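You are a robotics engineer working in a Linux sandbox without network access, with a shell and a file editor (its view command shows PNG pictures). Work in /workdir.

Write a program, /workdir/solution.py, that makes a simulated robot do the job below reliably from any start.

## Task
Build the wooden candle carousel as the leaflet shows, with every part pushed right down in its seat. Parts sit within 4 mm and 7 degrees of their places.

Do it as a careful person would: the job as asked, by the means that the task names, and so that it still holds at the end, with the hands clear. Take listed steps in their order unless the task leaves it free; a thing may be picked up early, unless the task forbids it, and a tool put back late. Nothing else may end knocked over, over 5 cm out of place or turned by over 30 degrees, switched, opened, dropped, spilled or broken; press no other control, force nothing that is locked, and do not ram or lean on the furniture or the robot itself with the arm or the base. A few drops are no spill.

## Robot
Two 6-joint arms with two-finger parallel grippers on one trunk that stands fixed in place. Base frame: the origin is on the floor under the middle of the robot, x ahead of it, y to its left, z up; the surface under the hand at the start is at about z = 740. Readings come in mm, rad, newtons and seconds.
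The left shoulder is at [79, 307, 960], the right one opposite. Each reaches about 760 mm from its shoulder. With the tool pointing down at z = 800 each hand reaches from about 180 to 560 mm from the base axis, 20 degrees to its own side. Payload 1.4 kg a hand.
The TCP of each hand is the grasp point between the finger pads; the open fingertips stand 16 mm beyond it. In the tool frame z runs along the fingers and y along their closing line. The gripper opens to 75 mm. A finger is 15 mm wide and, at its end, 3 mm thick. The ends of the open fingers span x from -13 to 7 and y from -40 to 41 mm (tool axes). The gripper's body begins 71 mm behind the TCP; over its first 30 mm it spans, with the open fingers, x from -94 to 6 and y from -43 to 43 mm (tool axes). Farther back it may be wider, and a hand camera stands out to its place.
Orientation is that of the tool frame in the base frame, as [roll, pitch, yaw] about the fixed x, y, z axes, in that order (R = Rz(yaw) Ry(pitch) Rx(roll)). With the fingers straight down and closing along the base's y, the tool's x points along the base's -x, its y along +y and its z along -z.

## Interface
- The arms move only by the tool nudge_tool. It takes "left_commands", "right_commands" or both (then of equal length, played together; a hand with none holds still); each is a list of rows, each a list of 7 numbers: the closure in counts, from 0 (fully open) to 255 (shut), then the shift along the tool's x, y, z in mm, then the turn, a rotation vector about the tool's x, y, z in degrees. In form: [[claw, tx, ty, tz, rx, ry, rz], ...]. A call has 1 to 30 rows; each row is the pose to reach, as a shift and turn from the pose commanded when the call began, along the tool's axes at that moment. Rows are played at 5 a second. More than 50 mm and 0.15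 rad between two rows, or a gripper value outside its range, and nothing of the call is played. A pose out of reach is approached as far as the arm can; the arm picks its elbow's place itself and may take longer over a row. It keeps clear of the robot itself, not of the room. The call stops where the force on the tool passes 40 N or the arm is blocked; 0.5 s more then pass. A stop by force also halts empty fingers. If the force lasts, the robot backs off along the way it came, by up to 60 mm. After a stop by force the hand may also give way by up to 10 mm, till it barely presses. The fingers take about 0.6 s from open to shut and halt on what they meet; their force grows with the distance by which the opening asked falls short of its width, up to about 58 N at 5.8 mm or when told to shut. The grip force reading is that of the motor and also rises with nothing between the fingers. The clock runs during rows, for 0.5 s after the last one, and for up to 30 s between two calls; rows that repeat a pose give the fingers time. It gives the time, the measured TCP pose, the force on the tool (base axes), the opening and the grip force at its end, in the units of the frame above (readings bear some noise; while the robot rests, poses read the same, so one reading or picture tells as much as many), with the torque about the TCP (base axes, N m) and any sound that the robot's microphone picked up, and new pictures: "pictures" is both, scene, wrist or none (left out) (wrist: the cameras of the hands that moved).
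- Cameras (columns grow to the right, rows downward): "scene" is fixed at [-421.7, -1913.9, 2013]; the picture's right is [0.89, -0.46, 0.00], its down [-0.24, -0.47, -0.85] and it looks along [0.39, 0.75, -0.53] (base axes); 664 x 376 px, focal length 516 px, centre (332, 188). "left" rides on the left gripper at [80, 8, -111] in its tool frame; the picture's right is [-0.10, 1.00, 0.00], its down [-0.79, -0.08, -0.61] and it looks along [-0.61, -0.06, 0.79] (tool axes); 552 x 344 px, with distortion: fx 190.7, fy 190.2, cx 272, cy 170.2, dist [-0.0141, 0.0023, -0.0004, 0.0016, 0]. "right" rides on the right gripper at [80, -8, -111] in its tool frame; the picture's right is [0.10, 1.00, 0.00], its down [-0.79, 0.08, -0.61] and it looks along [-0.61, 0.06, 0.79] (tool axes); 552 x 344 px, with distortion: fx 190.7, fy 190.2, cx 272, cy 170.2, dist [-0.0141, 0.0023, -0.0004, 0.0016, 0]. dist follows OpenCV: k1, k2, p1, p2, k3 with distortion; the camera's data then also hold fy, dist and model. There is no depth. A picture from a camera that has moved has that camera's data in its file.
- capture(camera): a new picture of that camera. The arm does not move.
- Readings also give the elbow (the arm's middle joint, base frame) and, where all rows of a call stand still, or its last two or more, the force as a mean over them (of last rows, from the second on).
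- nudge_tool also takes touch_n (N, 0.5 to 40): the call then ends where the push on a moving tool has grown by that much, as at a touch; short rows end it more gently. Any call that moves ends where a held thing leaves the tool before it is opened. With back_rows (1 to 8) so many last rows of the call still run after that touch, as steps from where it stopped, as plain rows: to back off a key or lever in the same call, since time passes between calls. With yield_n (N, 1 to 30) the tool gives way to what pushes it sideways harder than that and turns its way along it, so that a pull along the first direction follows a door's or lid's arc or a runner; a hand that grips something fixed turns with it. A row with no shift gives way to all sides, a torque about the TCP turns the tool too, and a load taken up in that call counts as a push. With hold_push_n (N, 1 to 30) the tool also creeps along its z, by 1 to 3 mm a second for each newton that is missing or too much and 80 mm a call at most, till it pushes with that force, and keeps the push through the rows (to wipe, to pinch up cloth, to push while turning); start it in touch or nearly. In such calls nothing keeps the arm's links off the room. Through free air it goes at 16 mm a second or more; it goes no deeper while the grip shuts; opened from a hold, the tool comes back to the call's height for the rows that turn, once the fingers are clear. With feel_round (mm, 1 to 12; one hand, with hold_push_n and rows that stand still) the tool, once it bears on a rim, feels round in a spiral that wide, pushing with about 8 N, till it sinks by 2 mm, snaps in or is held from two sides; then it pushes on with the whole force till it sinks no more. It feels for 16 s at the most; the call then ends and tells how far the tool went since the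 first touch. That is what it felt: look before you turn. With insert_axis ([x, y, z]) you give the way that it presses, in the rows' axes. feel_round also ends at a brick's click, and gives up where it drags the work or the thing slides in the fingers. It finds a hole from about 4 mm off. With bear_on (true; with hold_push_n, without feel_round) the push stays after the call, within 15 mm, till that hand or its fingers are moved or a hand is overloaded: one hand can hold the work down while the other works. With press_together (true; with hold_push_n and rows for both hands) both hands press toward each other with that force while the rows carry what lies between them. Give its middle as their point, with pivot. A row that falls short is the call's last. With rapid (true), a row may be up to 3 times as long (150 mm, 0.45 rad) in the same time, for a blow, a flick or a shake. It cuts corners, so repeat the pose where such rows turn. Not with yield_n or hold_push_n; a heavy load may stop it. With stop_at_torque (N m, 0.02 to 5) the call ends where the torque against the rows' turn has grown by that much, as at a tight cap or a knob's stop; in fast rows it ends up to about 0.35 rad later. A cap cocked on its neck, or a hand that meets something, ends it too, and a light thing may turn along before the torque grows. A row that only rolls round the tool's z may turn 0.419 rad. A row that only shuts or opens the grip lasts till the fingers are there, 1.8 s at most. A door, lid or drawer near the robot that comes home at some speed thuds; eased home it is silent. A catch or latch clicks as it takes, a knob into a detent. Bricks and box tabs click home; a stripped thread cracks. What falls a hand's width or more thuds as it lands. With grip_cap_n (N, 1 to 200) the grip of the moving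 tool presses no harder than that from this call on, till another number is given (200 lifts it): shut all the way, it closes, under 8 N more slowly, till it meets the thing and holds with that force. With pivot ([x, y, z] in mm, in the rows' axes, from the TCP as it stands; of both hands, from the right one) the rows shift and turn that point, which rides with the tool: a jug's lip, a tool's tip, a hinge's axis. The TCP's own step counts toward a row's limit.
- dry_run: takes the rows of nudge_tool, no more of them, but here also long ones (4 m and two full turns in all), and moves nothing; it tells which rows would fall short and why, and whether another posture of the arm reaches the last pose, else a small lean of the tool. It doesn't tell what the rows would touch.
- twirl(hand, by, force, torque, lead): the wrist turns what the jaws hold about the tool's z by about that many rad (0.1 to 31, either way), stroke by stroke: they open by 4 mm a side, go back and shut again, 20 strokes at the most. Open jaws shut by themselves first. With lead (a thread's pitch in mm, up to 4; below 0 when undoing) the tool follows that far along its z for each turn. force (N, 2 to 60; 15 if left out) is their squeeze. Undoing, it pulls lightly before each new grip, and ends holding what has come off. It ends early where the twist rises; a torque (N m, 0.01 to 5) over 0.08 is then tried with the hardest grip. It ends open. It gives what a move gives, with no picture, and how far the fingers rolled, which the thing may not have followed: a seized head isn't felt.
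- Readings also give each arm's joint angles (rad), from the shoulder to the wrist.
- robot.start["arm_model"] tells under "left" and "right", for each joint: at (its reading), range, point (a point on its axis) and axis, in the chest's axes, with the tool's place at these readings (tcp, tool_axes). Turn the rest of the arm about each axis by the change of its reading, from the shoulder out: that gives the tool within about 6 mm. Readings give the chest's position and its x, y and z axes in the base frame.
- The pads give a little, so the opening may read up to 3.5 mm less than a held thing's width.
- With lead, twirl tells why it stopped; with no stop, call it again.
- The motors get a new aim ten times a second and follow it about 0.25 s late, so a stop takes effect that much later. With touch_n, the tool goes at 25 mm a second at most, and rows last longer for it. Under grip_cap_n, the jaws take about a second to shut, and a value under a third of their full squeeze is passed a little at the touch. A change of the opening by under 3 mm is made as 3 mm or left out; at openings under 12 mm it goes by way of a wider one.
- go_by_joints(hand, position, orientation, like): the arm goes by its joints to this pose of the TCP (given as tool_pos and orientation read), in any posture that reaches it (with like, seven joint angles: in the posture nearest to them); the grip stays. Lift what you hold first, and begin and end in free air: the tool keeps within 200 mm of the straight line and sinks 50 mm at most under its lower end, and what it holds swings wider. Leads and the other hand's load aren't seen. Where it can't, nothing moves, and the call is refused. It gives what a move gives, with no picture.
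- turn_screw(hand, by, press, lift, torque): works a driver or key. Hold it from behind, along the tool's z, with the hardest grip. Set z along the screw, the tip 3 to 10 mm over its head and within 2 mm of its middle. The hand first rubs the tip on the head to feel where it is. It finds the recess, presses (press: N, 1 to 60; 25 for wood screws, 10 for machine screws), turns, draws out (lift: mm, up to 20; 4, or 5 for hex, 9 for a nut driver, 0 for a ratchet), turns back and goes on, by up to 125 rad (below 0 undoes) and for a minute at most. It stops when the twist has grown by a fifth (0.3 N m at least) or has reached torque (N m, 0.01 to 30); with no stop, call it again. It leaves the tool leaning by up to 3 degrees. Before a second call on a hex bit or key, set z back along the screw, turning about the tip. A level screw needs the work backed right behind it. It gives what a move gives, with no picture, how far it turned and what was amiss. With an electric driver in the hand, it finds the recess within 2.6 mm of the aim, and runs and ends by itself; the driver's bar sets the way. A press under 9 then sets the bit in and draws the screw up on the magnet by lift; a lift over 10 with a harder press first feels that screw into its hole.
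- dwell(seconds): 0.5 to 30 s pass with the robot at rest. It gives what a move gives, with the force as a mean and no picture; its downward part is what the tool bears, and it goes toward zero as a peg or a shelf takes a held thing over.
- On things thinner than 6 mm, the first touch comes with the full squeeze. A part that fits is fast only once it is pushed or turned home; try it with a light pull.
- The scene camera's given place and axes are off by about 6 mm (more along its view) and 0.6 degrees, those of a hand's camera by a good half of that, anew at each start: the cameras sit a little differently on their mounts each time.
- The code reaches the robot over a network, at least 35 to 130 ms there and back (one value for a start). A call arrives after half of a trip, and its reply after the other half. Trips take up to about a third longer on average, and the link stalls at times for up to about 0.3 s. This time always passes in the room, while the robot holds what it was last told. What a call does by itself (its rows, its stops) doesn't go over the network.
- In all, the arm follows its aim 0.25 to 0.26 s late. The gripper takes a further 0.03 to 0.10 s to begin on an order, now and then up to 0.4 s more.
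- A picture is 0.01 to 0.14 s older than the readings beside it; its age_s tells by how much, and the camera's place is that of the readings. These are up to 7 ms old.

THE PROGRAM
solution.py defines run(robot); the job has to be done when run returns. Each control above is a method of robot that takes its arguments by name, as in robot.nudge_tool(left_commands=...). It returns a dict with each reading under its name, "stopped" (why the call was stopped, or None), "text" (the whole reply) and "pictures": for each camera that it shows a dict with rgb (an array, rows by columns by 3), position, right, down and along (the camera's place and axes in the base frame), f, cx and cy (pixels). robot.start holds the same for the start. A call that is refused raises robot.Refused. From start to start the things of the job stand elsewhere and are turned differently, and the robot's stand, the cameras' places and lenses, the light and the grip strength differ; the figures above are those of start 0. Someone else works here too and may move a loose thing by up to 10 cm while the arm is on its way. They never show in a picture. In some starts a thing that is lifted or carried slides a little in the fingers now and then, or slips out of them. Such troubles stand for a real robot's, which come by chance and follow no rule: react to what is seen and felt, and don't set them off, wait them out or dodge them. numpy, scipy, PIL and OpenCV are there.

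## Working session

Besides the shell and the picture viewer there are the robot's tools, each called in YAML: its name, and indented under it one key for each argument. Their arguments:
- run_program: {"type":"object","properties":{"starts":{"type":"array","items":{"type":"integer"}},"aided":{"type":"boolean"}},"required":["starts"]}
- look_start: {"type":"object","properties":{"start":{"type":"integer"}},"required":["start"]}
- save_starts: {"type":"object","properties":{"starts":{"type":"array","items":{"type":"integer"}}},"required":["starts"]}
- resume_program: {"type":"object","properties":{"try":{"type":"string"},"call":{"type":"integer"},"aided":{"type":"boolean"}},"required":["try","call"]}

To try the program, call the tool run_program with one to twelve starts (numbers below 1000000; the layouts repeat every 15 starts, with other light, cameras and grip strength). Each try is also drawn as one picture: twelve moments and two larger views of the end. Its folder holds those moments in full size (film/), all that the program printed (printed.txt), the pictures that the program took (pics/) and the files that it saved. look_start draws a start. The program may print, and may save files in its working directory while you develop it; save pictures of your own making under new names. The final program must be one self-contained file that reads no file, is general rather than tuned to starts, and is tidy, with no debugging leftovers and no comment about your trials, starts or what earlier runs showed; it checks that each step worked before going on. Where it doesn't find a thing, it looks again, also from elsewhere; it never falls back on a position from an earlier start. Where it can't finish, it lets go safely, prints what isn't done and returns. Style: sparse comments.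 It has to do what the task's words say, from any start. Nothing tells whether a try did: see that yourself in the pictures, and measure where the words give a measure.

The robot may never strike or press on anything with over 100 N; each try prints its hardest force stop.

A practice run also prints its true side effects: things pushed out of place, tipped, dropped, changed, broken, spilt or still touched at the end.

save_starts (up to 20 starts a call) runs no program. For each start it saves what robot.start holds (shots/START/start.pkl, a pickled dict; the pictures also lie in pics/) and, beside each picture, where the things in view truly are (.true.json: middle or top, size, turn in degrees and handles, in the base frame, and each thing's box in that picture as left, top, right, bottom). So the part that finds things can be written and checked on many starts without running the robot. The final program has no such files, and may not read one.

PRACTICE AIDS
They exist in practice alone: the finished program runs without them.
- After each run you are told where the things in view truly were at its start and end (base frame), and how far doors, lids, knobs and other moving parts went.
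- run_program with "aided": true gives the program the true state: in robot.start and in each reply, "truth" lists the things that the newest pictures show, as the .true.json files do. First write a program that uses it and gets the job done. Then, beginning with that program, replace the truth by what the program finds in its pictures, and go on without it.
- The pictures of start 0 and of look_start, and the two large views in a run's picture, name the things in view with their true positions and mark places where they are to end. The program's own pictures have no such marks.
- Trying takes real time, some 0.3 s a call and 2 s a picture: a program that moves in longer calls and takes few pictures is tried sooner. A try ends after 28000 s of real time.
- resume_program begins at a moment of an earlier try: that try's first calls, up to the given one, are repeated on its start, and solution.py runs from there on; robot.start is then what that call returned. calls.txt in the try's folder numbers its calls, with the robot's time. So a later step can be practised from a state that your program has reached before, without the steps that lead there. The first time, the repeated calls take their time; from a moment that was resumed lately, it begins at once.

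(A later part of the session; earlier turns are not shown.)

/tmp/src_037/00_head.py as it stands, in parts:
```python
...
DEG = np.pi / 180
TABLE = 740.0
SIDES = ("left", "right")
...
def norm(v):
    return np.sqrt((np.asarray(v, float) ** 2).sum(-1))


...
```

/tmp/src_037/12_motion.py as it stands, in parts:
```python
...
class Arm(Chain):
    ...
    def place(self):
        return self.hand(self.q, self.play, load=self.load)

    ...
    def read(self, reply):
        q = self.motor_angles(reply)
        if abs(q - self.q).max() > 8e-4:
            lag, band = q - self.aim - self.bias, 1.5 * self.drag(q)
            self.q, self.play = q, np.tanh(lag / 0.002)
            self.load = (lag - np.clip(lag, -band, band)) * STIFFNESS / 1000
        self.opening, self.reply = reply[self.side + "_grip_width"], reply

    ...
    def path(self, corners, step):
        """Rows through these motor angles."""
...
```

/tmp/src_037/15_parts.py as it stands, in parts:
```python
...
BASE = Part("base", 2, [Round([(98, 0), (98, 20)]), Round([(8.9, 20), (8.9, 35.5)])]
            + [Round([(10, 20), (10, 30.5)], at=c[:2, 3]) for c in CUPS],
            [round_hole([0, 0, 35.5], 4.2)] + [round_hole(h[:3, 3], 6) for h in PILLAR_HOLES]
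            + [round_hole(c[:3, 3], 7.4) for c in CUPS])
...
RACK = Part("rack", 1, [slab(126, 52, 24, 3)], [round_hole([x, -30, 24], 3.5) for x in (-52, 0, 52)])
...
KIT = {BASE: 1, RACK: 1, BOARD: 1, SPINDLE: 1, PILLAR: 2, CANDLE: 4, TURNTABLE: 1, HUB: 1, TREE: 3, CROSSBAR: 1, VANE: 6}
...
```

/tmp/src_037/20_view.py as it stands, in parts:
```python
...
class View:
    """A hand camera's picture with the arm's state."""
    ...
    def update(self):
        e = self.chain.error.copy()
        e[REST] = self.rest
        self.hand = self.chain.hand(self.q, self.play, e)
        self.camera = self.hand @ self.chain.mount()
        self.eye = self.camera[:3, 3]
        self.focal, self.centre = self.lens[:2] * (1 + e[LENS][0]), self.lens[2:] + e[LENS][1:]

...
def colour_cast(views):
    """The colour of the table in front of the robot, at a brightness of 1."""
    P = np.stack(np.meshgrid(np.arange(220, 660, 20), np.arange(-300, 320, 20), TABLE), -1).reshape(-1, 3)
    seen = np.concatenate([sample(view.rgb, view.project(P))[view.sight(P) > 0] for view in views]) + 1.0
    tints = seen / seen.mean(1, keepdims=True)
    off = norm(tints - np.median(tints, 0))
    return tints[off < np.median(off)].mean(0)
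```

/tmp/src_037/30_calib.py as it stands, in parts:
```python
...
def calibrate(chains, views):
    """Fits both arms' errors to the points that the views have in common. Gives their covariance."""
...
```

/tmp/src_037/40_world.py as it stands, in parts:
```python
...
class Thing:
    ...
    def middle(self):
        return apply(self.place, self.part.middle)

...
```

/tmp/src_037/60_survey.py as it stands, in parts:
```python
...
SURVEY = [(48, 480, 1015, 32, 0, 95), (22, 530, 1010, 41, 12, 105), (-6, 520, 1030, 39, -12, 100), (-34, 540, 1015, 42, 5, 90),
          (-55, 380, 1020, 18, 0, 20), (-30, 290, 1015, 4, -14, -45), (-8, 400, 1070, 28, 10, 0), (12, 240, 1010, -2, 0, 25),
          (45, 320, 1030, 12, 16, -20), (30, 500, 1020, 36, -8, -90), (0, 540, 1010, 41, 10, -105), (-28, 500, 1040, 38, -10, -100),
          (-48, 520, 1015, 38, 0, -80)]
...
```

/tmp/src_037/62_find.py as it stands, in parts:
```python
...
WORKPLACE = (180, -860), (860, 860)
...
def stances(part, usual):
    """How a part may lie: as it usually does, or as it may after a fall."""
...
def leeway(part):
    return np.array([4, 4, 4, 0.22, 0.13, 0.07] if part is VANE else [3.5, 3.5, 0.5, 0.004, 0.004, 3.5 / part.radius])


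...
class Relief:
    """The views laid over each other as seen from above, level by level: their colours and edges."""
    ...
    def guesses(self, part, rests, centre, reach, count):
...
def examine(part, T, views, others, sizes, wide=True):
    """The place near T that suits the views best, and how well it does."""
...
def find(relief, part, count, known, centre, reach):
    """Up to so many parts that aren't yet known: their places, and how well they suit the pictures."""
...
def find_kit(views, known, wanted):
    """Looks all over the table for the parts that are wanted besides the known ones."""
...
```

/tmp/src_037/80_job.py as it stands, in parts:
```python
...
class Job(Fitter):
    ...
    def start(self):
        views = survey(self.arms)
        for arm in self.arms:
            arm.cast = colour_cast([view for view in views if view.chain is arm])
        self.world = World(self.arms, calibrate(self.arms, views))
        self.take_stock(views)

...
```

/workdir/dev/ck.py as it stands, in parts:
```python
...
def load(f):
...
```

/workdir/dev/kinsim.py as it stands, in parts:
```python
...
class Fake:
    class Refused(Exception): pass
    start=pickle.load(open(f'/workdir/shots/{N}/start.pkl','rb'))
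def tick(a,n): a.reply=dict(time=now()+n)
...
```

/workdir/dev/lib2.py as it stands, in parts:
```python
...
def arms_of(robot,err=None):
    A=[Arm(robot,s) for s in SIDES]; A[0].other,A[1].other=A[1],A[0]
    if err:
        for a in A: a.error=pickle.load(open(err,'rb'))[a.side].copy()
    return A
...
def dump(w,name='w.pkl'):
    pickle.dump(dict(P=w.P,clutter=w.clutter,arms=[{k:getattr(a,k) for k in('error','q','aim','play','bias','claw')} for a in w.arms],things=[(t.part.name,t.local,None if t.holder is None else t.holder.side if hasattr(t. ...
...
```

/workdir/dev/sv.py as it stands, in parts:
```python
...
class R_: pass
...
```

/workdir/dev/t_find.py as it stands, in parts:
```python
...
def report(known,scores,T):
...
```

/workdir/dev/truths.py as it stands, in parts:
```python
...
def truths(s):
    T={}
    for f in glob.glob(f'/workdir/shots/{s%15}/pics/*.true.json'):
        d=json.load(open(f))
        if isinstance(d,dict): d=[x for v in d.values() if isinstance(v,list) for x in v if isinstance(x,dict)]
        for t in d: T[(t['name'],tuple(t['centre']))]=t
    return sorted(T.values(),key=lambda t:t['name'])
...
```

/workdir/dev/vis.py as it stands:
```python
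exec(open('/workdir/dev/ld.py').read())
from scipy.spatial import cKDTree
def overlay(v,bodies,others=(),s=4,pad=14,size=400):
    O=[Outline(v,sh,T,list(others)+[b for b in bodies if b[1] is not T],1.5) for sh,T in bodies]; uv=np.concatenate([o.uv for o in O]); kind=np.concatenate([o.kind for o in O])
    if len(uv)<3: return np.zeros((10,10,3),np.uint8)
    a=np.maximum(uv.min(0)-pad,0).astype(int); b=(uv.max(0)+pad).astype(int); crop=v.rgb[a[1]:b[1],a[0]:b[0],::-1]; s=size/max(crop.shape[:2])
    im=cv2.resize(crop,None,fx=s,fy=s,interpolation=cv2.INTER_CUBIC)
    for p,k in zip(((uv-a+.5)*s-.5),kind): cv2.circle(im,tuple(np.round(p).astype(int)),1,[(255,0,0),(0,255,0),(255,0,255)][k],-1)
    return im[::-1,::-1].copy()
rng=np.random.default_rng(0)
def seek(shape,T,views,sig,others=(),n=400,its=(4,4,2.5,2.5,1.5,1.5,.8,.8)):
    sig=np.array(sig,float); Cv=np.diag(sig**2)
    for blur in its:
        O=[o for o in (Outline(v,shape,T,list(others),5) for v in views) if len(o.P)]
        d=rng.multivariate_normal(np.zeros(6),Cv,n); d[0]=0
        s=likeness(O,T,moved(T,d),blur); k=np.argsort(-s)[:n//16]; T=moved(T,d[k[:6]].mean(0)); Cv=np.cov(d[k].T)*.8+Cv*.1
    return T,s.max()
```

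```bash
cd /workdir && export OMP_NUM_THREADS=1 OPENBLAS_NUM_THREADS=1 && cat > /tmp/a1.py <<'E'
exec(open('/workdir/dev/ck.py').read())
j=load('runs/037_start4/ck001.pkl')
for t in j.world.things: print(t.part.name, t.middle.round(), t.holder.part.name if t.holder else None, round(t.place[2,2],2))
E
python3 /tmp/a1.py | cat; python3 dev/ck.py runs/037_start4/ck001.pkl runs/037_start4/ck026.pkl; cat dev/sv.py | head -30; cat src/60_survey.py src/30_calib.py
```

```text
base [ 332. -181.  757.] None 1.0
rack [429. 125. 752.] None 1.0
board [ 423. -472.  752.] None 1.0
spindle [662. 482. 751.] None 0.03
pillar [474. 364. 750.] None 0.0
pillar [476. 357. 769.] None 0.0
candle [461. -31. 775.] None 1.0
candle [401. -31. 775.] None 1.0
candle [622. 170. 747.] None -0.0
turntable [579.  40. 753.] None 1.0
hub [630. 174. 760.] None 1.0
tree [635. -84. 771.] None 1.0
tree [350.  -4. 771.] None 1.0
tree [377. 259. 771.] None 1.0
crossbar [ 565. -464.  747.] None 1.0
vane [ 328. -371.  748.] None 0.84
vane [ 480. -361.  747.] None 0.85
vane [ 513. -618.  748.] None 0.87
vane [ 370. -493.  752.] None 0.06
vane [ 576. -449.  754.] None 0.86
vane [ 595. -538.  757.] None 1.0
exec(open('/workdir/dev/lib2.py').read())
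class R_: pass
def survey_of(n):
    st,L,TR,AS=pickle.load(open(f'/workdir/runs/{"031" if n<8 else "032"}_start{n}/survey.pkl','rb')); rb=R_(); rb.start=st
    A=arms_of(rb); C={a.side:a for a in A}
    for a,d in zip(A,AS): a.__dict__.update(d)
    V=[View(p,C[s],q,pl,o) for s,p,q,pl,o in L]
    T={}
    for t in truths(n)+[t for t in TR]: T[(t['name'],tuple(np.round(np.array(t['centre'])/3)))]=t
    return A,V,sorted(T.values(),key=lambda t:t['name'])
def calibrated(n):
    A,V,T=survey_of(n); f=f'/workdir/v/cal{n}.pkl'
    if not os.path.exists(f):
        t=time.time(); P,ag=calibrate(A,V); pickle.dump((P,[a.error for a in A],[v.rest for v in V],ag),open(f,'wb')); print(n,'%.0fs'%(time.time()-t),'agreed',ag.min(0).round(),np.median(ag,0).round())
    P,E,R,ag=pickle.load(open(f,'rb'))
    for a,e in zip(A,E): a.error=e.copy()
    for v,r in zip(V,R): v.rest=r; v.update()
    for a in A: a.cast=colour_cast([v for v in V if v.chain is a])
    return A,V,T,P

# ---------------------------------------------------------------- survey

# From the shoulder, outward positive: azimuth, radius, height, tilt, lean, roll.
SURVEY = [(48, 480, 1015, 32, 0, 95), (22, 530, 1010, 41, 12, 105), (-6, 520, 1030, 39, -12, 100), (-34, 540, 1015, 42, 5, 90),
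          (-55, 380, 1020, 18, 0, 20), (-30, 290, 1015, 4, -14, -45), (-8, 400, 1070, 28, 10, 0), (12, 240, 1010, -2, 0, 25),
          (45, 320, 1030, 12, 16, -20), (30, 500, 1020, 36, -8, -90), (0, 540, 1010, 41, 10, -105), (-28, 500, 1040, 38, -10, -100),
          (-48, 520, 1015, 38, 0, -80)]


def survey_poses(arm):
    poses = []
    for azimuth, radius, height, tilt, lean, roll in SURVEY:
        azimuth, lean, roll = np.array([azimuth, lean, roll]) * arm.sign * DEG
        spot = [*arm.points[0, :2] + radius * np.array([np.cos(azimuth), np.sin(azimuth)]), height]
        poses.append(pose(spot) @ aimed(azimuth, tilt * DEG) @ turn(EX, lean) @ turn(UP, roll))
    return np.array(poses)


def survey(arms):
    """Pictures of the table from well above all things, one arm at a time."""
    views = [arm.view() for arm in arms]
    for arm in arms:
        arm.move(arm.path([arm.q, parked(arm)], 40))
    for arm in arms:
        for q in arm.solve(survey_poses(arm))[0]:
            arm.move(arm.path([arm.q, q], 40))
            views.append(arm.view())
        arm.move(arm.path([arm.q, parked(arm)], 40))
    return views

# ---------------------------------------------------------------- calibration

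def features(view):
    """SIFT features of the picture and of its view from above: pixels, descriptors, is it bare table."""
    grey = np.log(view.rgb.mean(2, dtype=np.float32) + 8)
    free = view.clear_of_hand
    smooth = cv2.GaussianBlur(view.rgb.astype(np.float32), (0, 0), 1.5)
    tint = (smooth.max(2) - smooth.min(2)) / (smooth.max(2) + 10)
    bare = cv2.erode((tint < 0.2).astype(np.uint8), np.ones((15, 15)))
    ground = np.stack(np.meshgrid(np.arange(120, 900, 1.3), np.arange(-480, 480, 1.3) + view.eye[1], TABLE), -1)[:, :, 0]
    upright = np.stack(np.meshgrid(np.arange(0, grey.shape[1] - 1, 0.6), np.arange(0, grey.shape[0] - 1, 0.6)), -1)
    found = []
    for grid in (upright, view.project(ground)):
        grid = grid.astype(np.float32)
        image = sample(grey, grid)
        detail = cv2.GaussianBlur(image, (0, 0), 1.0) - cv2.GaussianBlur(image, (0, 0), 10)
        detail /= np.sqrt(cv2.GaussianBlur(detail ** 2, (0, 0), 10) + 0.02 ** 2)
        mask = sample(free, grid) * view.inside(grid, 5)
        keys, marks = cv2.SIFT_create(1500, contrastThreshold=0.03).detectAndCompute(
            np.clip(128 + 50 * detail, 0, 255).astype(np.uint8), mask.astype(np.uint8))
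        if len(keys) < 5:
            found.append(None)
            continue
        uv = sample(grid, np.array([k.pt for k in keys]) - 0.25).astype(float)
        found.append((uv, np.sqrt(marks / marks.sum(1, keepdims=True)), sample(bare, uv) > 0))
    return found


def matches(views):
    found = [features(v) for v in views]
    pairs = []
    for i, j in itertools.combinations(range(len(views)), 2):
        rows = []
        for a, b in zip(found[i], found[j]):
            if a and b:
                alike = a[1] @ b[1].T
                best, each = alike.argmax(1), np.arange(len(alike))
                mutual, first = alike.argmax(0)[best] == each, 1 - alike[each, best]
                alike[each, best] = 0
                k = np.nonzero(mutual & (first < 0.6 * (1 - alike.max(1))))[0]
                rows.append(np.c_[a[0][k], b[0][best[k]], a[2][k] & b[2][best[k]]])
        if rows and sum(map(len, rows)) >= 12:
            pairs.append((i, j, np.concatenate(rows)))
    return pairs


def pair_terms(a, b, rows, scale):
    """Robust normal equations that two views' common points give for the two cameras."""
    da, db, gap = a.rays(rows[:, :2]), b.rays(rows[:, 2:4]), b.eye - a.eye
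    c = (da * db).sum(1)
    sa = np.clip((da @ gap - c * (db @ gap)) / np.maximum(1 - c * c, 1e-4), 100, 1200)
    sb = np.clip((c * (da @ gap) - db @ gap) / np.maximum(1 - c * c, 1e-4), 100, 1200)
    P = (a.eye + da * sa[:, None] + b.eye + db * sb[:, None]) / 2
    by_point, by_camera, r = np.zeros((len(P), 4, 3)), np.zeros((len(P), 4, 18)), np.zeros((len(P), 4))
    for k, v in enumerate((a, b)):
        r[:, 2 * k:2 * k + 2] = v.project(P) - rows[:, 2 * k:2 * k + 2]
        for m in range(2):
            by_point[:, 2 * k + m], by_camera[:, 2 * k + m, 9 * k:9 * k + 9] = v.slopes(P, np.eye(2)[[m] * len(P)])
    U, S, Vt = np.linalg.svd(by_point)
    across = U[:, :, 3]
    upward = np.einsum("nik,nk->ni", U[:, :, :3], Vt[:, :, 2] / np.maximum(S, 1e-4))
    spread = norm(upward)
    miss = (across * r).sum(1)
    high = (P[:, 2] - TABLE - (upward * r).sum(1)) / spread
    weight = (1 + (miss / scale) ** 2) ** -2 * (sa > 100) * (sb > 100)
    flat = weight * (1 + (high / scale) ** 2) ** -2 * rows[:, 4] * (P[:, 0] < 680) * (abs(P[:, 2] - TABLE) < 40 * scale)
    J = np.r_[np.einsum("ni,nij->nj", across, by_camera), -np.einsum("ni,nij->nj", upward / spread[:, None], by_camera)]
    w = np.r_[weight, flat] / 0.6 ** 2
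    return J.T @ (J * w[:, None]), J.T @ (w * np.r_[miss, high])


def calibrate(chains, views):
    """Fits both arms' errors to the points that the views have in common. Gives their covariance."""
    pairs = matches(views)
    n = 2 * ERRORS + 6 * len(views)
    prior = np.r_[ERROR_SPREAD, ERROR_SPREAD, np.tile(ERROR_SPREAD[REST], len(views))] ** -2.0
    for scale in (40, 25, 16, 10, 6, 4, 3, 2, 1.5, 1.2, 1.2, 1.2):
        H, g, M = np.zeros((9 * len(views),) * 2), np.zeros(9 * len(views)), np.zeros((9 * len(views), n))
        for i, j, rows in pairs:
            k = np.r_[9 * i:9 * i + 9, 9 * j:9 * j + 9]
            Hk, gk = pair_terms(views[i], views[j], rows, scale)
            H[np.ix_(k, k)] += Hk
            g[k] += gk
        for i, v in enumerate(views):
            J, first = v.jacobian(), SIDES.index(v.chain.side) * ERRORS
            M[9 * i:9 * i + 9, first:first + REST.start] = J[:, :REST.start]
            M[9 * i:9 * i + 9, 2 * ERRORS + 6 * i:2 * ERRORS + 6 * i + 6] = J[:, REST]
        now = np.concatenate([c.error - ERROR_MEAN for c in chains] + [v.rest for v in views])
        unit_scale = prior ** -0.5
        covariance = np.linalg.inv((M * unit_scale).T @ H @ (M * unit_scale) + np.eye(n)) * np.outer(unit_scale, unit_scale)
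        step = -covariance @ (M.T @ g + prior * now)
        for chain, d in zip(chains, step[:2 * ERRORS].reshape(2, -1)):
            chain.error += d
        for v, d in zip(views, step[2 * ERRORS:].reshape(-1, 6)):
            v.rest += d
            v.update()
    return covariance[:2 * ERRORS, :2 * ERRORS]
```

View /workdir/v/a.png

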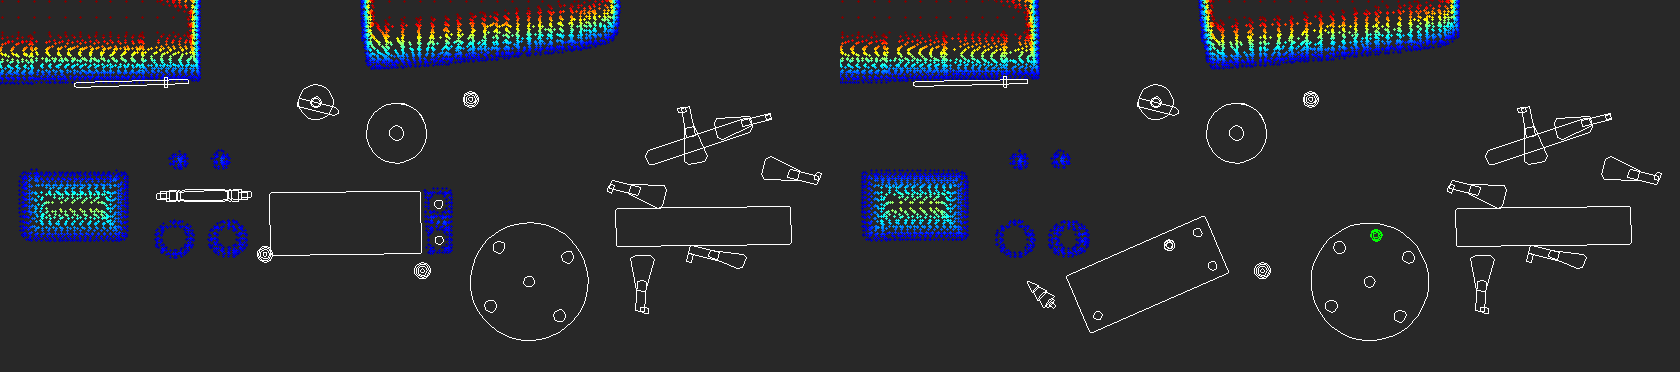

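```bash
cd /workdir && export OMP_NUM_THREADS=1 OPENBLAS_NUM_THREADS=1 && cat > /tmp/a1.py <<'E'
import pickle,glob
for f in sorted(glob.glob('runs/037_start4/v*.pkl'))[:24]:
    D=pickle.load(open(f,'rb')); 
    print(f[-9:],round(D[0]['time']),[(t['name'][:8],[round(c) for c in t['centre']]) for t in D[3] if any(k in t['name'] for k in('spin','pill','rack','cand'))])
E
python3 /tmp/a1.py | cat; head -50 runs/037_start4/calls.txt | cut -c1-120; ls runs/037_start4/pics | grep png | head -40
```

```text
v0029.pkl 119 [('spindle', [458, 68, 839]), ('turned p', [460, 120, 825]), ('turned p', [460, 16, 825])]
v0030.pkl 121 [('spindle', [458, 68, 839]), ('turned p', [460, 120, 825]), ('turned p', [460, 16, 825])]
v0031.pkl 143 [('spindle', [458, 68, 839]), ('turned p', [460, 120, 825]), ('turned p', [460, 16, 825])]
v0032.pkl 153 [('spindle', [458, 68, 839]), ('turned p', [460, 120, 825]), ('turned p', [460, 16, 825])]
v0033.pkl 161 [('spindle', [458, 68, 839]), ('turned p', [460, 120, 825]), ('turned p', [460, 16, 825])]
v0034.pkl 209 [('spindle', [458, 68, 839]), ('turned p', [460, 120, 825]), ('turned p', [460, 16, 825])]
v0035.pkl 211 [('spindle', [458, 68, 839]), ('turned p', [460, 120, 825]), ('turned p', [460, 16, 825])]
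v0036.pkl 226 [('spindle', [458, 68, 839]), ('turned p', [460, 120, 825]), ('turned p', [460, 16, 825])]
v0037.pkl 229 [('spindle', [458, 68, 839]), ('turned p', [460, 120, 825]), ('turned p', [460, 16, 825])]
v0038.pkl 238 [('spindle', [458, 68, 839]), ('turned p', [460, 120, 825]), ('turned p', [460, 16, 825])]
v0039.pkl 247 [('spindle', [458, 68, 839]), ('turned p', [460, 120, 825]), ('turned p', [460, 16, 825])]
v0040.pkl 267 [('spindle', [363, 199, 838]), ('turned p', [353, 243, 825]), ('turned p', [393, 147, 825])]
v0041.pkl 289 [('spindle', [366, 194, 838]), ('turned p', [353, 243, 825]), ('turned p', [393, 147, 825])]
v0042.pkl 291 [('spindle', [366, 194, 838]), ('turned p', [353, 243, 825]), ('turned p', [393, 147, 825])]
v0043.pkl 308 [('spindle', [366, 194, 838]), ('turned p', [353, 243, 825]), ('turned p', [393, 147, 825])]
v0044.pkl 317 [('spindle', [366, 194, 838]), ('turned p', [353, 243, 825]), ('turned p', [393, 147, 825])]
v0045.pkl 323 [('spindle', [366, 194, 838]), ('turned p', [353, 243, 825]), ('turned p', [393, 147, 825])]
v0046.pkl 323 [('spindle', [366, 194, 838]), ('turned p', [353, 243, 825]), ('turned p', [393, 147, 825])]
v0047.pkl 334 [('spindle', [366, 194, 838]), ('turned p', [353, 243, 825]), ('turned p', [393, 147, 825])]
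v0048.pkl 334 [('spindle', [366, 194, 838]), ('turned p', [353, 243, 825]), ('turned p', [393, 147, 825])]
v0049.pkl 342 [('spindle', [366, 194, 838]), ('turned p', [353, 243, 825]), ('turned p', [393, 147, 825])]
v0050.pkl 342 [('spindle', [366, 194, 838]), ('turned p', [353, 243, 825]), ('turned p', [393, 147, 825])]
v0051.pkl 346 [('spindle', [366, 194, 838]), ('turned p', [353, 243, 825]), ('turned p', [393, 147, 825])]
v0052.pkl 346 [('spindle', [366, 194, 838]), ('turned p', [353, 243, 825]), ('turned p', [393, 147, 825])]
1 0.1 s capture
2 0.2 s capture
3 2.4 s nudge_tool
4 4.6 s nudge_tool
5 8.2 s nudge_tool
6 8.3 s capture
7 10.6 s nudge_tool
8 10.9 s capture
9 13.1 s nudge_tool
10 13.2 s capture
11 15.4 s nudge_tool
12 15.5 s capture
13 18.1 s nudge_tool
14 18.2 s capture
15 21.9 s nudge_tool
16 22.0 s capture
17 24.0 s nudge_tool
18 24.1 s capture
19 26.1 s nudge_tool
20 26.2 s capture
21 29.4 s nudge_tool
22 29.5 s capture
23 32.3 s nudge_tool
24 32.4 s capture
25 34.7 s nudge_tool
26 34.8 s capture
27 37.0 s nudge_tool
28 37.1 s capture
29 39.3 s nudge_tool
30 39.4 s capture
31 44.5 s nudge_tool
32 48.1 s nudge_tool
33 48.2 s capture
34 50.5 s nudge_tool
35 50.5 s capture
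36 52.8 s nudge_tool
37 52.9 s capture
38 55.1 s nudge_tool
39 55.2 s capture
40 57.8 s nudge_tool
41 57.9 s capture
42 61.5 s nudge_tool
43 61.6 s capture
44 63.6 s nudge_tool
45 63.7 s capture
46 66.0 s nudge_tool
47 66.1 s capture
48 69.3 s nudge_tool
49 69.4 s capture
50 72.2 s nudge_tool
000_left.png
000_right.png
000_scene.png
001_left.png
002_right.png
007_left.png
009_left.png
011_left.png
014_left.png
016_left.png
019_left.png
021_left.png
023_left.png
026_left.png
028_left.png
031_left.png
033_left.png
035_left.png
039_right.png
042_right.png
044_right.png
046_right.png
049_right.png
051_right.png
054_right.png
056_right.png
059_right.png
061_right.png
064_right.png
066_right.png
068_right.png
074_right.png
076_right.png
096_right.png
100_left.png
104_left.png
130_left.png
132_left.png
142_left.png
144_left.png
```

```bash
cd /workdir && cat src/12_motion.py; sed -n 1,60p src/20_view.py; cat runs/037_start4/pics/007_left.json | head -c 700
```

```text
# The joints are springs with friction: N mm per rad, and how far they trail their aim, bare and for each N m.
STIFFNESS = np.array([80, 80, 80, 10, 10, 10]) * 1e3
DRAG = np.array([4.2, 4.6, 4, 8.2, 7.5, 6.2]) * 1e-3
DRAG_BY_LOAD = np.array([0, 1.35, 0.8, 1.5, 0, 0]) * 1e-3
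STEP_SPREAD = np.array([1.5, 3.5, 3.5, 3.3, 2.3, 3]) * 1e-3
OPEN = 75.0


class Stopped(Exception):
    pass


class Arm(Chain):
    """Moves one arm by its joints."""

    def __init__(self, robot, side):
        super().__init__(robot.start, side)
        self.robot, self.other, self.claw = robot, None, 0
        self.q = self.aim = self.motor_angles(robot.start)
        self.play, self.bias, self.load = np.zeros(6), np.zeros(6), np.zeros(6)
        self.read(robot.start)

    @property
    def place(self):
        return self.hand(self.q, self.play, load=self.load)

    def drag(self, q):
        return DRAG + DRAG_BY_LOAD * abs(self.weight_torque(q))

    def read(self, reply):
        q = self.motor_angles(reply)
        if abs(q - self.q).max() > 8e-4:
            lag, band = q - self.aim - self.bias, 1.5 * self.drag(q)
            self.q, self.play = q, np.tanh(lag / 0.002)
            self.load = (lag - np.clip(lag, -band, band)) * STIFFNESS / 1000
        self.opening, self.reply = reply[self.side + "_grip_width"], reply

    def send(self, aims, claws=None, **options):
        claws = np.broadcast_to(self.claw if claws is None else claws, len(aims))
        steps = [self.path(pair, 44) for pair in itertools.pairwise([self.aim, *aims])]
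        aims, claws = np.concatenate(steps), np.repeat(claws, [len(s) for s in steps])
        for k in range(0, len(aims), 30):
            T = inv(self.fk(self.aim)) @ self.fk(aims[k:k + 30])
            rows = np.c_[claws[k:k + 30], T[:, :3, 3], rotvec(T[:, :3, :3]) / DEG]
            try:
                reply = self.robot.nudge_tool(**{self.side + "_commands": rows.tolist()}, **options)
            except self.robot.Refused as refusal:
                raise Stopped(str(refusal)) from refusal
            self.aim, self.claw = aims[k:k + 30][-1], claws[k:k + 30][-1]
            self.read(reply)
            self.other.read(reply)
            if reply["stopped"]:
                self.aim = self.q
                raise Stopped(reply["stopped"])

    def lead(self, Q):
        """Aims that make the joints follow Q in spite of their friction."""
        at, sense, aims = self.q, np.zeros(6), []
        for q, drag in zip(Q, self.drag(np.array(Q))):
            go = abs(q - at) > 1.5e-3
            at, sense = np.where(go, q, at), np.where(go, np.sign(q - at), sense)
            aims.append(q + sense * drag - self.bias)
        return np.array(aims), sense

    def follow(self, Q, push=None, claws=None, **options):
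        """Goes along motor angles, a row each. push is the force (N) on a point that each row adds."""
        aims, sense = self.lead(Q)
        if push is not None:
            extra = np.array([self.jacobian(q, p)[:3].T @ f / STIFFNESS for q, p, f in zip(Q, *push)])
            aims = aims + extra * next((s for s in (1, 0.8, 0.6, 0.4, 0.2) if self.allows(aims + s * extra)), 0)
        self.send(aims, claws, **options)
        return sense

    def allows(self, Q):
        T = self.fk(Q)
        return self.ik(T)[1].min() > 0.003 - 0.1 * (Q[:, 2].min() < 0.6) and CHEST.distance(apply(T, BODY_TIPS)).min() > 2

    def path(self, corners, step):
        """Rows through these motor angles."""
        rows = []
        for a, b in itertools.pairwise(corners):
            T = self.fk(np.linspace(a, b, 21))
            d = offset(T[1:], T[:-1])
            count = int(20 * max(norm(d[:, :3]).max() / step, norm(d[:, 3:]).max() / min(0.13, step / 300))) + 1
            rows += list(np.linspace(a, b, count + 1)[1:])
        return rows

    def line(self, T, step):
        """Motor angles along the straight way to T."""
        start = self.place
        d = offset(T, start)
        count = int(max(norm(d[:3]) / step, norm(d[3:]) / min(0.1, step / 100))) + 1
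        Q, slack = self.solve(moved(start, np.linspace(0, 1, count + 1)[1:, None] * d), 2)
        if slack.min() < min(self.ik(self.fk(self.q))[1], 0) - 0.02:
            raise Stopped("out of reach")
        return list(Q)

    def move(self, Q):
        """Goes through free air, and learns from where it ends how the joints lie off their aims."""
        start = self.q
        sense = self.follow([*Q, Q[-1]])
        miss = self.q - Q[-1]
        if abs(miss).max() > 0.1:
            raise Stopped("the arm fell short")
        if abs(miss).max() > 0.024:
            #D note("  resync", self.side, miss / DEG, self.q / DEG)
            self.sync()
            self.follow([Q[-1]] * 3)
        else:
            sure = (abs(Q[-1] - start) > 0.02) & (sense == np.sign(Q[-1] - start))
            self.bias = np.clip(self.bias + sure * (0.25 * np.clip(miss, -0.01, 0.01) - 0.1 * self.bias), -0.009, 0.009)

    def step(self, change):
        """Moves some joints a little, while friction holds the others, and learns from how far they got."""
        start, sense = self.q, np.sign(change)
        self.send([start + change + sense * self.drag(start) - self.bias] * 2)
        stuck = abs(self.q - start) < 0.2 * abs(change)
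        miss = np.where(stuck, -sense * np.clip(abs(change), 0.002, 0.005), 0.6 * abs(sense) * (self.q - start - change))
        self.bias = np.clip(self.bias + np.clip(miss, -0.005, 0.005), -0.016, 0.016)

    def home_in(self, point, target, height, tolerance):
        """Brings a point of the tool to where the shoulder alone would lower it, by about height, onto target."""
        for _ in range(9):
            p = apply(self.place, point)
            J = self.jacobian(self.q, p)[:3]
            level = (J - np.outer(J[:, 1], J[2] / J[2, 1]))[:2].T
            levers = norm(level) + 1e-6
            pairs = [list(pair) for pair in itertools.combinations((0, 2, 3, 4), 2)]
            joints = [1] + min(pairs, key=lambda k: (STEP_SPREAD[k] * levers[k] + 40 / levers[k]).sum()
                               / (abs(np.linalg.det(unit(level[k]))) + 1e-6))
            change = np.zeros(6)
            change[joints] = np.linalg.solve(J[:, joints], target - p)
            miss, sink = change * levers, -change[1] * J[2, 1]
            change[abs(miss) < tolerance] = 0
            if height and sink < 0.35 * height:
                change[:] = 0
            if abs(sink - height) > 1.2 + 0.3 * height:
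                change[1] = (height - sink) / J[2, 1]
            if not change.any():
                break
            self.step(change)
        #D note("    home_in", _, miss, sink)

    def lower(self, point, height, rows):
        """Brings a point of the tool to this height by the shoulder alone, so that friction holds the other joints."""
        p = apply(self.place, point)
        change = (height - p[2]) / self.jacobian(self.q, p)[2, 1]
        turns = np.r_[np.arange(rows) + 1, rows] / rows * change + np.sign(change) * self.drag(self.q)[1]
        self.send(self.q - self.bias + np.outer(turns, np.eye(6)[1]))

    def feel_down(self, point, heights):
        """Lowers a point of the tool to these heights until the other joints give way. Tells whether they have."""
        start = self.q
        for height in heights:
            self.lower(point, height, 2)
            if norm(self.jacobian(self.q, apply(self.place, point))[:3] @ ((self.q - start) * [1, 0, 1, 1, 1, 1])) > 0.3:
                return True
        return False

    def relax(self):
        self.send([self.q - self.bias] * 2)

    def sync(self):
        """Makes the robot's aim the pose that the arm is in."""
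        q, T = self.q, self.fk(self.q)
        with contextlib.suppress(self.robot.Refused):
            self.read(self.robot.go_by_joints(hand=self.side, position=T[:3, 3].tolist(),
                                              orientation=Rotation.from_matrix(T[:3, :3]).as_euler("xyz").tolist()))
            self.aim, self.bias, self.load = q, np.zeros(6), np.zeros(6)

    def grip(self, opening, force=None, rows=1):
        claw = 255 * (1 - np.clip(opening, 0, OPEN) / OPEN)
        self.send([self.aim] * rows, claw, **({} if force is None else {"grip_cap_n": force}))

    def view(self):
        picture = self.robot.capture(camera=self.side)["pictures"][self.side]
        return View(picture, self, self.q, self.play, self.opening)

# ---------------------------------------------------------------- pictures

BARE = 4


def ramp(x, low, high):
    return np.clip((x - low) / (high - low), 0, 1)


def sample(image, uv, how=cv2.INTER_LINEAR):
    shape = uv.shape[:-1]
    flat = uv.reshape(-1, 2).astype(np.float32)
    grid = np.resize(flat, (len(flat) // 512 + 1, 512, 2))
    out = cv2.remap(image, grid, None, how, borderMode=cv2.BORDER_REPLICATE)
    return out.reshape((-1,) + image.shape[2:])[:len(flat)].reshape(shape + image.shape[2:])


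def edges(rgb, contrast):
    """Strength and doubled direction of the edges, as two numbers a pixel."""
    image = cv2.GaussianBlur(rgb.astype(np.float32), (0, 0), 0.6)
    gx, gy = (cv2.Scharr(image, -1, *d, scale=1 / 32) for d in ((1, 0), (0, 1)))
    xx, yy, xy, light = (cv2.transform(a, np.ones((1, 3))) for a in (gx * gx, gy * gy, gx * gy, image))
    return np.dstack([xx - yy, 2 * xy]) / (xx + yy + (contrast * (light / 3 + 60)) ** 2)[..., None]


class View:
    """A hand camera's picture with the arm's state."""

    def __init__(self, picture, chain, q, play, opening):
        self.chain, self.q, self.play, self.opening = chain, q, play, opening
        self.rgb = np.asarray(picture["rgb"])
        self.lens = np.array([picture["f"], picture.get("fy", picture["f"]), picture["cx"], picture["cy"]])
        self.dist = np.array(picture.get("dist", np.zeros(5)), float)
        self.rest = chain.error[REST].copy()
        self.other_hand = hand_bodies(chain.other.place, chain.other.opening)
        self.update()

    def update(self):
        e = self.chain.error.copy()
        e[REST] = self.rest
        self.hand = self.chain.hand(self.q, self.play, e)
        self.camera = self.hand @ self.chain.mount()
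        self.eye = self.camera[:3, 3]
        self.focal, self.centre = self.lens[:2] * (1 + e[LENS][0]), self.lens[2:] + e[LENS][1:]

    def jacobian(self):
        """The camera's shift, turn and lens by the arm's errors."""
        return np.r_[self.chain.error_jacobian(self.q, self.play, True), np.eye(ERRORS)[LENS]]

    def project(self, P):
        X = (P - self.eye) @ self.camera[:3, :3]
        z = np.maximum(X[..., 2], 1e-3)
        x, y = np.clip(X[..., 0] / z, -9, 9), np.clip(X[..., 1] / z, -9, 9)
        k1, k2, p1, p2 = self.dist[:4]
        r2 = np.minimum(x * x + y * y, 6)
        g = 1 + r2 * (k1 + r2 * k2)
        return np.stack([x * g + 2 * p1 * x * y + p2 * (r2 + 2 * x * x),
                         y * g + 2 * p2 * x * y + p1 * (r2 + 2 * y * y)], -1) * self.focal + self.centre

{"position": [293.5, 676.1, 1120.0], "right": [0.6926, 0.4895, 0.5297], "down": [0.2743, -0.858, 0.4342], "along": [0.6671, -0.1554, -0.7286], "f": 190.7, "cx": 272.0, "cy": 170.2, "fy": 190.2, "dist": [-0.0141, 0.0023, -0.0004, 0.0016, 0], "model": "radial", "age_s": 0.016}
```

```bash
cd /workdir && export OMP_NUM_THREADS=1 OPENBLAS_NUM_THREADS=1 && ls -d runs/03[3-7]* | tr '\n' ' '; cat dev/lib2.py | head -30; cat dev/truths.py | head; head -3 runs/037_start4/sends.txt; ls shots | tr '\n' ' '; df -h /workdir | tail -1
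```

```text
runs/033_start0 runs/033_start1 runs/033_start5 runs/033_start7 runs/034_start0 runs/034_start1 runs/034_start3 runs/034_start4 runs/034_start5 runs/034_start6 runs/034_start7 runs/034_start8 runs/035_start6 runs/036_start10 runs/036_start11 runs/036_start12 runs/036_start13 runs/036_start14 runs/036_start2 runs/036_start3 runs/036_start4 runs/036_start5 runs/036_start6 runs/036_start8 runs/036_start9 runs/037_start0 runs/037_start1 runs/037_start12 runs/037_start14 runs/037_start3 runs/037_start4 runs/037_start6 runs/037_start7 runs/037_start9 exec(open('/workdir/dev/vis.py').read())
sys.path.insert(0,'/workdir/dev'); from truths import truths
NAMES={'carousel base':BASE,'crossbar':CROSSBAR,'green tree':TREE,'red hub':HUB,'white turntable':TURNTABLE,'spindle':SPINDLE,'turned pillar':PILLAR,'vane':VANE}
def arms_of(robot,err=None):
    A=[Arm(robot,s) for s in SIDES]; A[0].other,A[1].other=A[1],A[0]
    if err:
        for a in A: a.error=pickle.load(open(err,'rb'))[a.side].copy()
    return A
def held_by(w,a): return next((t for t in w.things if t.holder is a),None)
def travel(w,a,q,step=32):
    c=Room(w,a,spacing=5).way(a.q,q,a.opening,held_by(w,a),rng)
    if c is None: print('no way'); return False
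    a.move(a.path(c,step)); return True
def viewpoint(w,a,X,az,el,dist,n=20000,sa=.2):
    az=az*DEG+rng.normal(0,sa,n); e=el*DEG+rng.normal(0,.1,n); d=dist*rng.uniform(1,2.2,n); az0=np.median(az)
    ray=np.c_[np.cos(az)*np.cos(e),np.sin(az)*np.cos(e),-np.sin(e)]
    T=turn(UP,az+rng.normal(0,.35,n))@turn(EY,np.pi-rng.uniform(-.5,1.4,n))@turn(EX,rng.normal(0,.3,n))@turn(UP,rng.normal(0,.4,n))
    T[:,:3,3]=X-ray*d[:,None]-(T[:,:3,:3]@a.mount()[:3,3])
    Y=apply(inv(T@a.mount()),X); u,v=Y[:,0]/Y[:,2],Y[:,1]/Y[:,2]
    q,room=a.solve(T); ok=(Y[:,2]>0)&(room>0.12)&(abs(u)<.8)&(v<-.2)&(v>-.6)
    cost=d/dist+3*abs(e-el*DEG)+abs(az-az0)+abs(u)*.3+abs(v+.4); k=np.nonzero(ok)[0]; k=k[np.argsort(cost[k])][:600]; R=Room(w,a,spacing=5)
    for i in range(0,len(k),32):
        g=R.gaps(q[k[i:i+32]],a.opening,held_by(w,a))>20
        if g.any(): return q[k[i:i+32]][g][0]
PICS=[]
def observe(w,things,V,tag=None):
    places,seen,eq=w.fit(things,V); before=[t.place for t in things]; w.update(*eq)
    for v in V:
        if norm(v.q-v.chain.q)<.002: v.rest=v.chain.error[REST].copy()
        v.update()
import pickle,json,glob,sys
def truths(s):
    T={}
    for f in glob.glob(f'/workdir/shots/{s%15}/pics/*.true.json'):
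        d=json.load(open(f))
        if isinstance(d,dict): d=[x for v in d.values() if isinstance(v,list) for x in v if isinstance(x,dict)]
        for t in d: T[(t['name'],tuple(t['centre']))]=t
    return sorted(T.values(),key=lambda t:t['name'])
if __name__=='__main__':
    for s in sys.argv[1:]:
1 2.4 7 follow -0.2114 0.1273 1.69288 1.33568 1.59005 -0.20794 -0.2114 0.1273 1.69288 1.33568 1.59005 -0.20794 -0.74459 0.05292 1.49978 1.25848 1.55124 -0.03237 -0.74422 0.05953 1.52203 1.26389 1.55811 -0.0379 0.0 0.0 0.0 0.0 0.0 0.0 1.4 0.0 -1.2
-1 4.6 7 follow -0.28773 0.1203 1.77142 1.23897 1.58044 -0.30023 -0.28811 0.12039 1.77098 1.23988 1.58059 -0.30048 -0.74449 0.05315 1.4994 1.2766 1.55143 -0.03238 -0.73861 0.06729 1.49201 1.27806 1.56223 -0.0328 0.0 0.0 0.0 0.0 0.0 0.0 2.3 -0.9 0.8
1 8.2 14 follow -0.74422 0.05953 1.52203 1.26389 1.55811 -0.0379 -0.74459 0.05292 1.49978 1.25848 1.55124 -0.03237 -0.72028 0.31889 1.46865 0.78105 1.639 -1.56959 -0.72338 0.30883 1.47264 0.79569 1.63408 -1.56566 -0.00096 -0.00161 0.0025 -0.00089 -0.00016 0.00017 -1.5 -2.0 -0.3
0 1 10 11 12 13 14 2 3 4 5 6 7 8 9 /dev/vda        252G   12G   70G  15% /
```

```bash
cd /workdir && export OMP_NUM_THREADS=1 OPENBLAS_NUM_THREADS=1 && cat > dev/resurvey.py <<'E'
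# replays the survey of a run: calibrated('037:4')
exec(open('/workdir/dev/t_find.py').read().split("if __name__")[0])
import json
from PIL import Image
def survey_of(key):
    run,n=key.split(':'); d=f'/workdir/runs/{run}_start{n}'; rb=R_(); rb.start=pickle.load(open(d+'/start.pkl','rb'))
    A=arms_of(rb); S=[l.split() for l in open(d+'/sends.txt')]; V=[]
    times={int(l.split()[0]):float(l.split()[1]) for l in open(d+'/calls.txt') if l[0].isdigit()}
    for f in sorted(glob.glob(d+'/pics/*.png'),key=lambda f:int(os.path.basename(f).split('_')[0]))[3:3+2+2*len(SURVEY)]:
        k,side=os.path.basename(f)[:-4].split('_'); t=times[int(k)]
        while S and float(S[0][1])<=t+.01:
            s=S.pop(0); a=A[0 if s[0]=='1' else 1]; x=np.array(s[4:34],float).reshape(5,6)
            a.q,a.play=x[3],np.tanh((x[3]-x[2]-x[4])/.002)
        a=A[SIDES.index(side)]; pic=json.load(open(f[:-3]+'json')); pic['rgb']=np.array(Image.open(f).convert('RGB'))
        V.append(View(pic,a,a.q,a.play,a.opening))
    return A,V,truths(int(n))+list(rb.start.get('truth',[]))
def calibrated(key):
    A,V,T=survey_of(key); f=f'/workdir/v/cal{key}.pkl'
    for a in A: a.cast=colour_cast([v for v in V if v.chain is a])
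    if not os.path.exists(f):
        P=calibrate(A,V); pickle.dump((P,[a.error for a in A],[v.rest for v in V]),open(f,'wb'))
    P,E,R=pickle.load(open(f,'rb'))
    for a,e in zip(A,E): a.error=e.copy()
    for v,r in zip(V,R): v.rest=r; v.update()
    return A,V,T,P
if __name__=='__main__' and sys.argv[0].endswith('resurvey.py'):
  for key in sys.argv[1:]:
    A,V,T,P=calibrated(key); t0=time.time()
    F=find_kit(V,[],KIT); known=[(p,pl) for p,pl,s in F]; S=[s for *_,s in F]
    print(key,report(known,S,T),'%.0fs'%(time.time()-t0),flush=True)
E
python3 dev/resurvey.py 037:4 & python3 dev/resurvey.py 036:4; wait
```

```text
<string>:5: RuntimeWarning: Mean of empty slice.
numpy/_core/_methods.py:144: RuntimeWarning: invalid value encountered in scalar divide
  ret = ret.dtype.type(ret / rcount)
Traceback (most recent call last):
  File "/workdir/dev/resurvey.py", line 30, in <module>
    print(key,report(known,S,T),'%.0fs'%(time.time()-t0),flush=True)
              ~~~~~~^^^^^^^^^^^
  File "<string>", line 7, in report
  File "<string>", line 5, in gauge
ValueError: matmul: Input operand 1 has a mismatch in its core dimension 0, with gufunc signature (n?,k),(k,m?)->(n?,m?) (size 2 is different from 0)
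<string>:5: RuntimeWarning: Mean of empty slice.
numpy/_core/_methods.py:144: RuntimeWarning: invalid value encountered in scalar divide
  ret = ret.dtype.type(ret / rcount)
Traceback (most recent call last):
  File "/workdir/dev/resurvey.py", line 30, in <module>
    print(key,report(known,S,T),'%.0fs'%(time.time()-t0),flush=True)
              ~~~~~~^^^^^^^^^^^
  File "<string>", line 7, in report
  File "<string>", line 5, in gauge
ValueError: matmul: Input operand 1 has a mismatch in its core dimension 0, with gufunc signature (n?,k),(k,m?)->(n?,m?) (size 2 is different from 0)
```

```bash
cd /workdir && export OMP_NUM_THREADS=1 OPENBLAS_NUM_THREADS=1 && rm -f v/cal03*.pkl && python3 - <<'E'
s=open('dev/resurvey.py').read()
s=s.replace("times={int(l.split()[0]):float(l.split()[1]) for l in open(d+'/calls.txt') if l[0].isdigit()}","times=[float(l.split()[1]) for l in open(d+'/calls.txt') if l[0].isdigit() and 'capture' in l]")
s=s.replace("t=times[int(k)]","t=times[len(V)]")
open('dev/resurvey.py','w').write(s)
E
python3 dev/resurvey.py 037:4 & python3 dev/resurvey.py 036:4; wait
```

```text
036:4 g-0.6 bas 73 rac 69 boa 69 spi 72 pil 62 54 can 80 77 74 72 tur 80 hub 74 tre 77 70 66 cro 64 van 74 69 68 68 60 59 28s
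037:4 g-0.6 bas 73 rac 49 boa 69 spi 52[BAD [667. 474. 751.] e[209. 406. -88.] y0 t87] pil 52[BAD [478. 358. 750.] e[ 18. 238. -75.] y0 t90] 40[BAD [480. 351. 770.] e[ 20. 231. -55.] y0 t90] can MISSING 53 51 37 tur 79 hub 75 tre 78 68 64 cro 64 van 73 70 68 67 61 56 56s
```

```bash
cd /workdir && export OMP_NUM_THREADS=1 OPENBLAS_NUM_THREADS=1 && cat > /tmp/a2.py <<'E'
exec(open('/workdir/dev/resurvey.py').read())
A,V,T,P=calibrated('037:4')
rel=Relief(V,*WORKPLACE); c=np.array([480,0,TABLE])
(Tb,s),=find(rel,BASE,1,[],c,460); known=[(BASE,Tb)]
for rep in range(4):
    G=rel.guesses(RACK,stances(RACK,True),Tb[:3,3],460,8)
    for g in G:
        p,s=examine(RACK,g,V,known,leeway(RACK)); print(g[:2,3].round(),round(np.arctan2(g[1,0],g[0,0])/DEG),'->',p[:2,3].round(),round(s,2),end=' | ')
    print()
m=rel.maps[4].astype(np.float32); im=np.dstack([m[...,0],norm(m[...,5:]),norm(m[...,5:])]); cv2.imwrite('v/a.png',cv2.resize((im[::-1,::-1][100:300,200:600]*255).clip(0,255).astype(np.uint8),None,fx=3,fy=3))
E
python3 /tmp/a2.py
```

```text
[428.  72.] -90 -> [430.  74.] 0.7 | [428.  72.] 90 -> [430.  74.] 0.58 | [428. 124.] -90 -> [429. 125.] 0.49 | [428.  44.] -90 -> [429.  45.] 0.37 | [ 440. -452.] -90 -> [ 443. -452.] 0.35 | [ 440. -492.] -90 -> [ 444. -491.] 0.34 | [428.  44.] 90 -> [431.  45.] 0.3 | [432.  -8.] 91 -> [430.  -1.] 0.32 | 
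[428.  72.] -90 -> [430.  74.] 0.7 | [428.  72.] 90 -> [430.  74.] 0.58 | [428.  44.] -90 -> [429.  45.] 0.37 | [428.  -8.] -91 -> [430.  -2.] 0.31 | [428.  44.] 90 -> [430.  45.] 0.37 | [428. 104.] -90 -> [429. 106.] 0.39 | [ 444. -452.] -90 -> [ 443. -452.] 0.35 | [428. 104.] 91 -> [429.  78.] 0.45 | 
[428.  72.] -90 -> [430.  74.] 0.7 | [428.  72.] 90 -> [430.  74.] 0.58 | [428.  44.] -90 -> [430.  46.] 0.37 | [428. 104.] 91 -> [429.  91.] 0.42 | [428.  44.] 91 -> [429.  46.] 0.39 | [428. 100.] -90 -> [429. 106.] 0.39 | [ 440. -448.] -90 -> [ 443. -452.] 0.35 | [ 440. -492.] -90 -> [ 444. -491.] 0.34 | 
[428.  72.] -90 -> [430.  74.] 0.7 | [428.  72.] 91 -> [430.  74.] 0.58 | [428.  20.] -91 -> [430.  21.] 0.43 | [428.  44.] 90 -> [429.  46.] 0.39 | [428. 104.] 91 -> [429.  86.] 0.41 | [ 440. -452.] -91 -> [ 443. -452.] 0.36 | [428. 124.] -90 -> [429. 125.] 0.49 | [428. -32.] -91 -> [430. -31.] 0.32 | 
```

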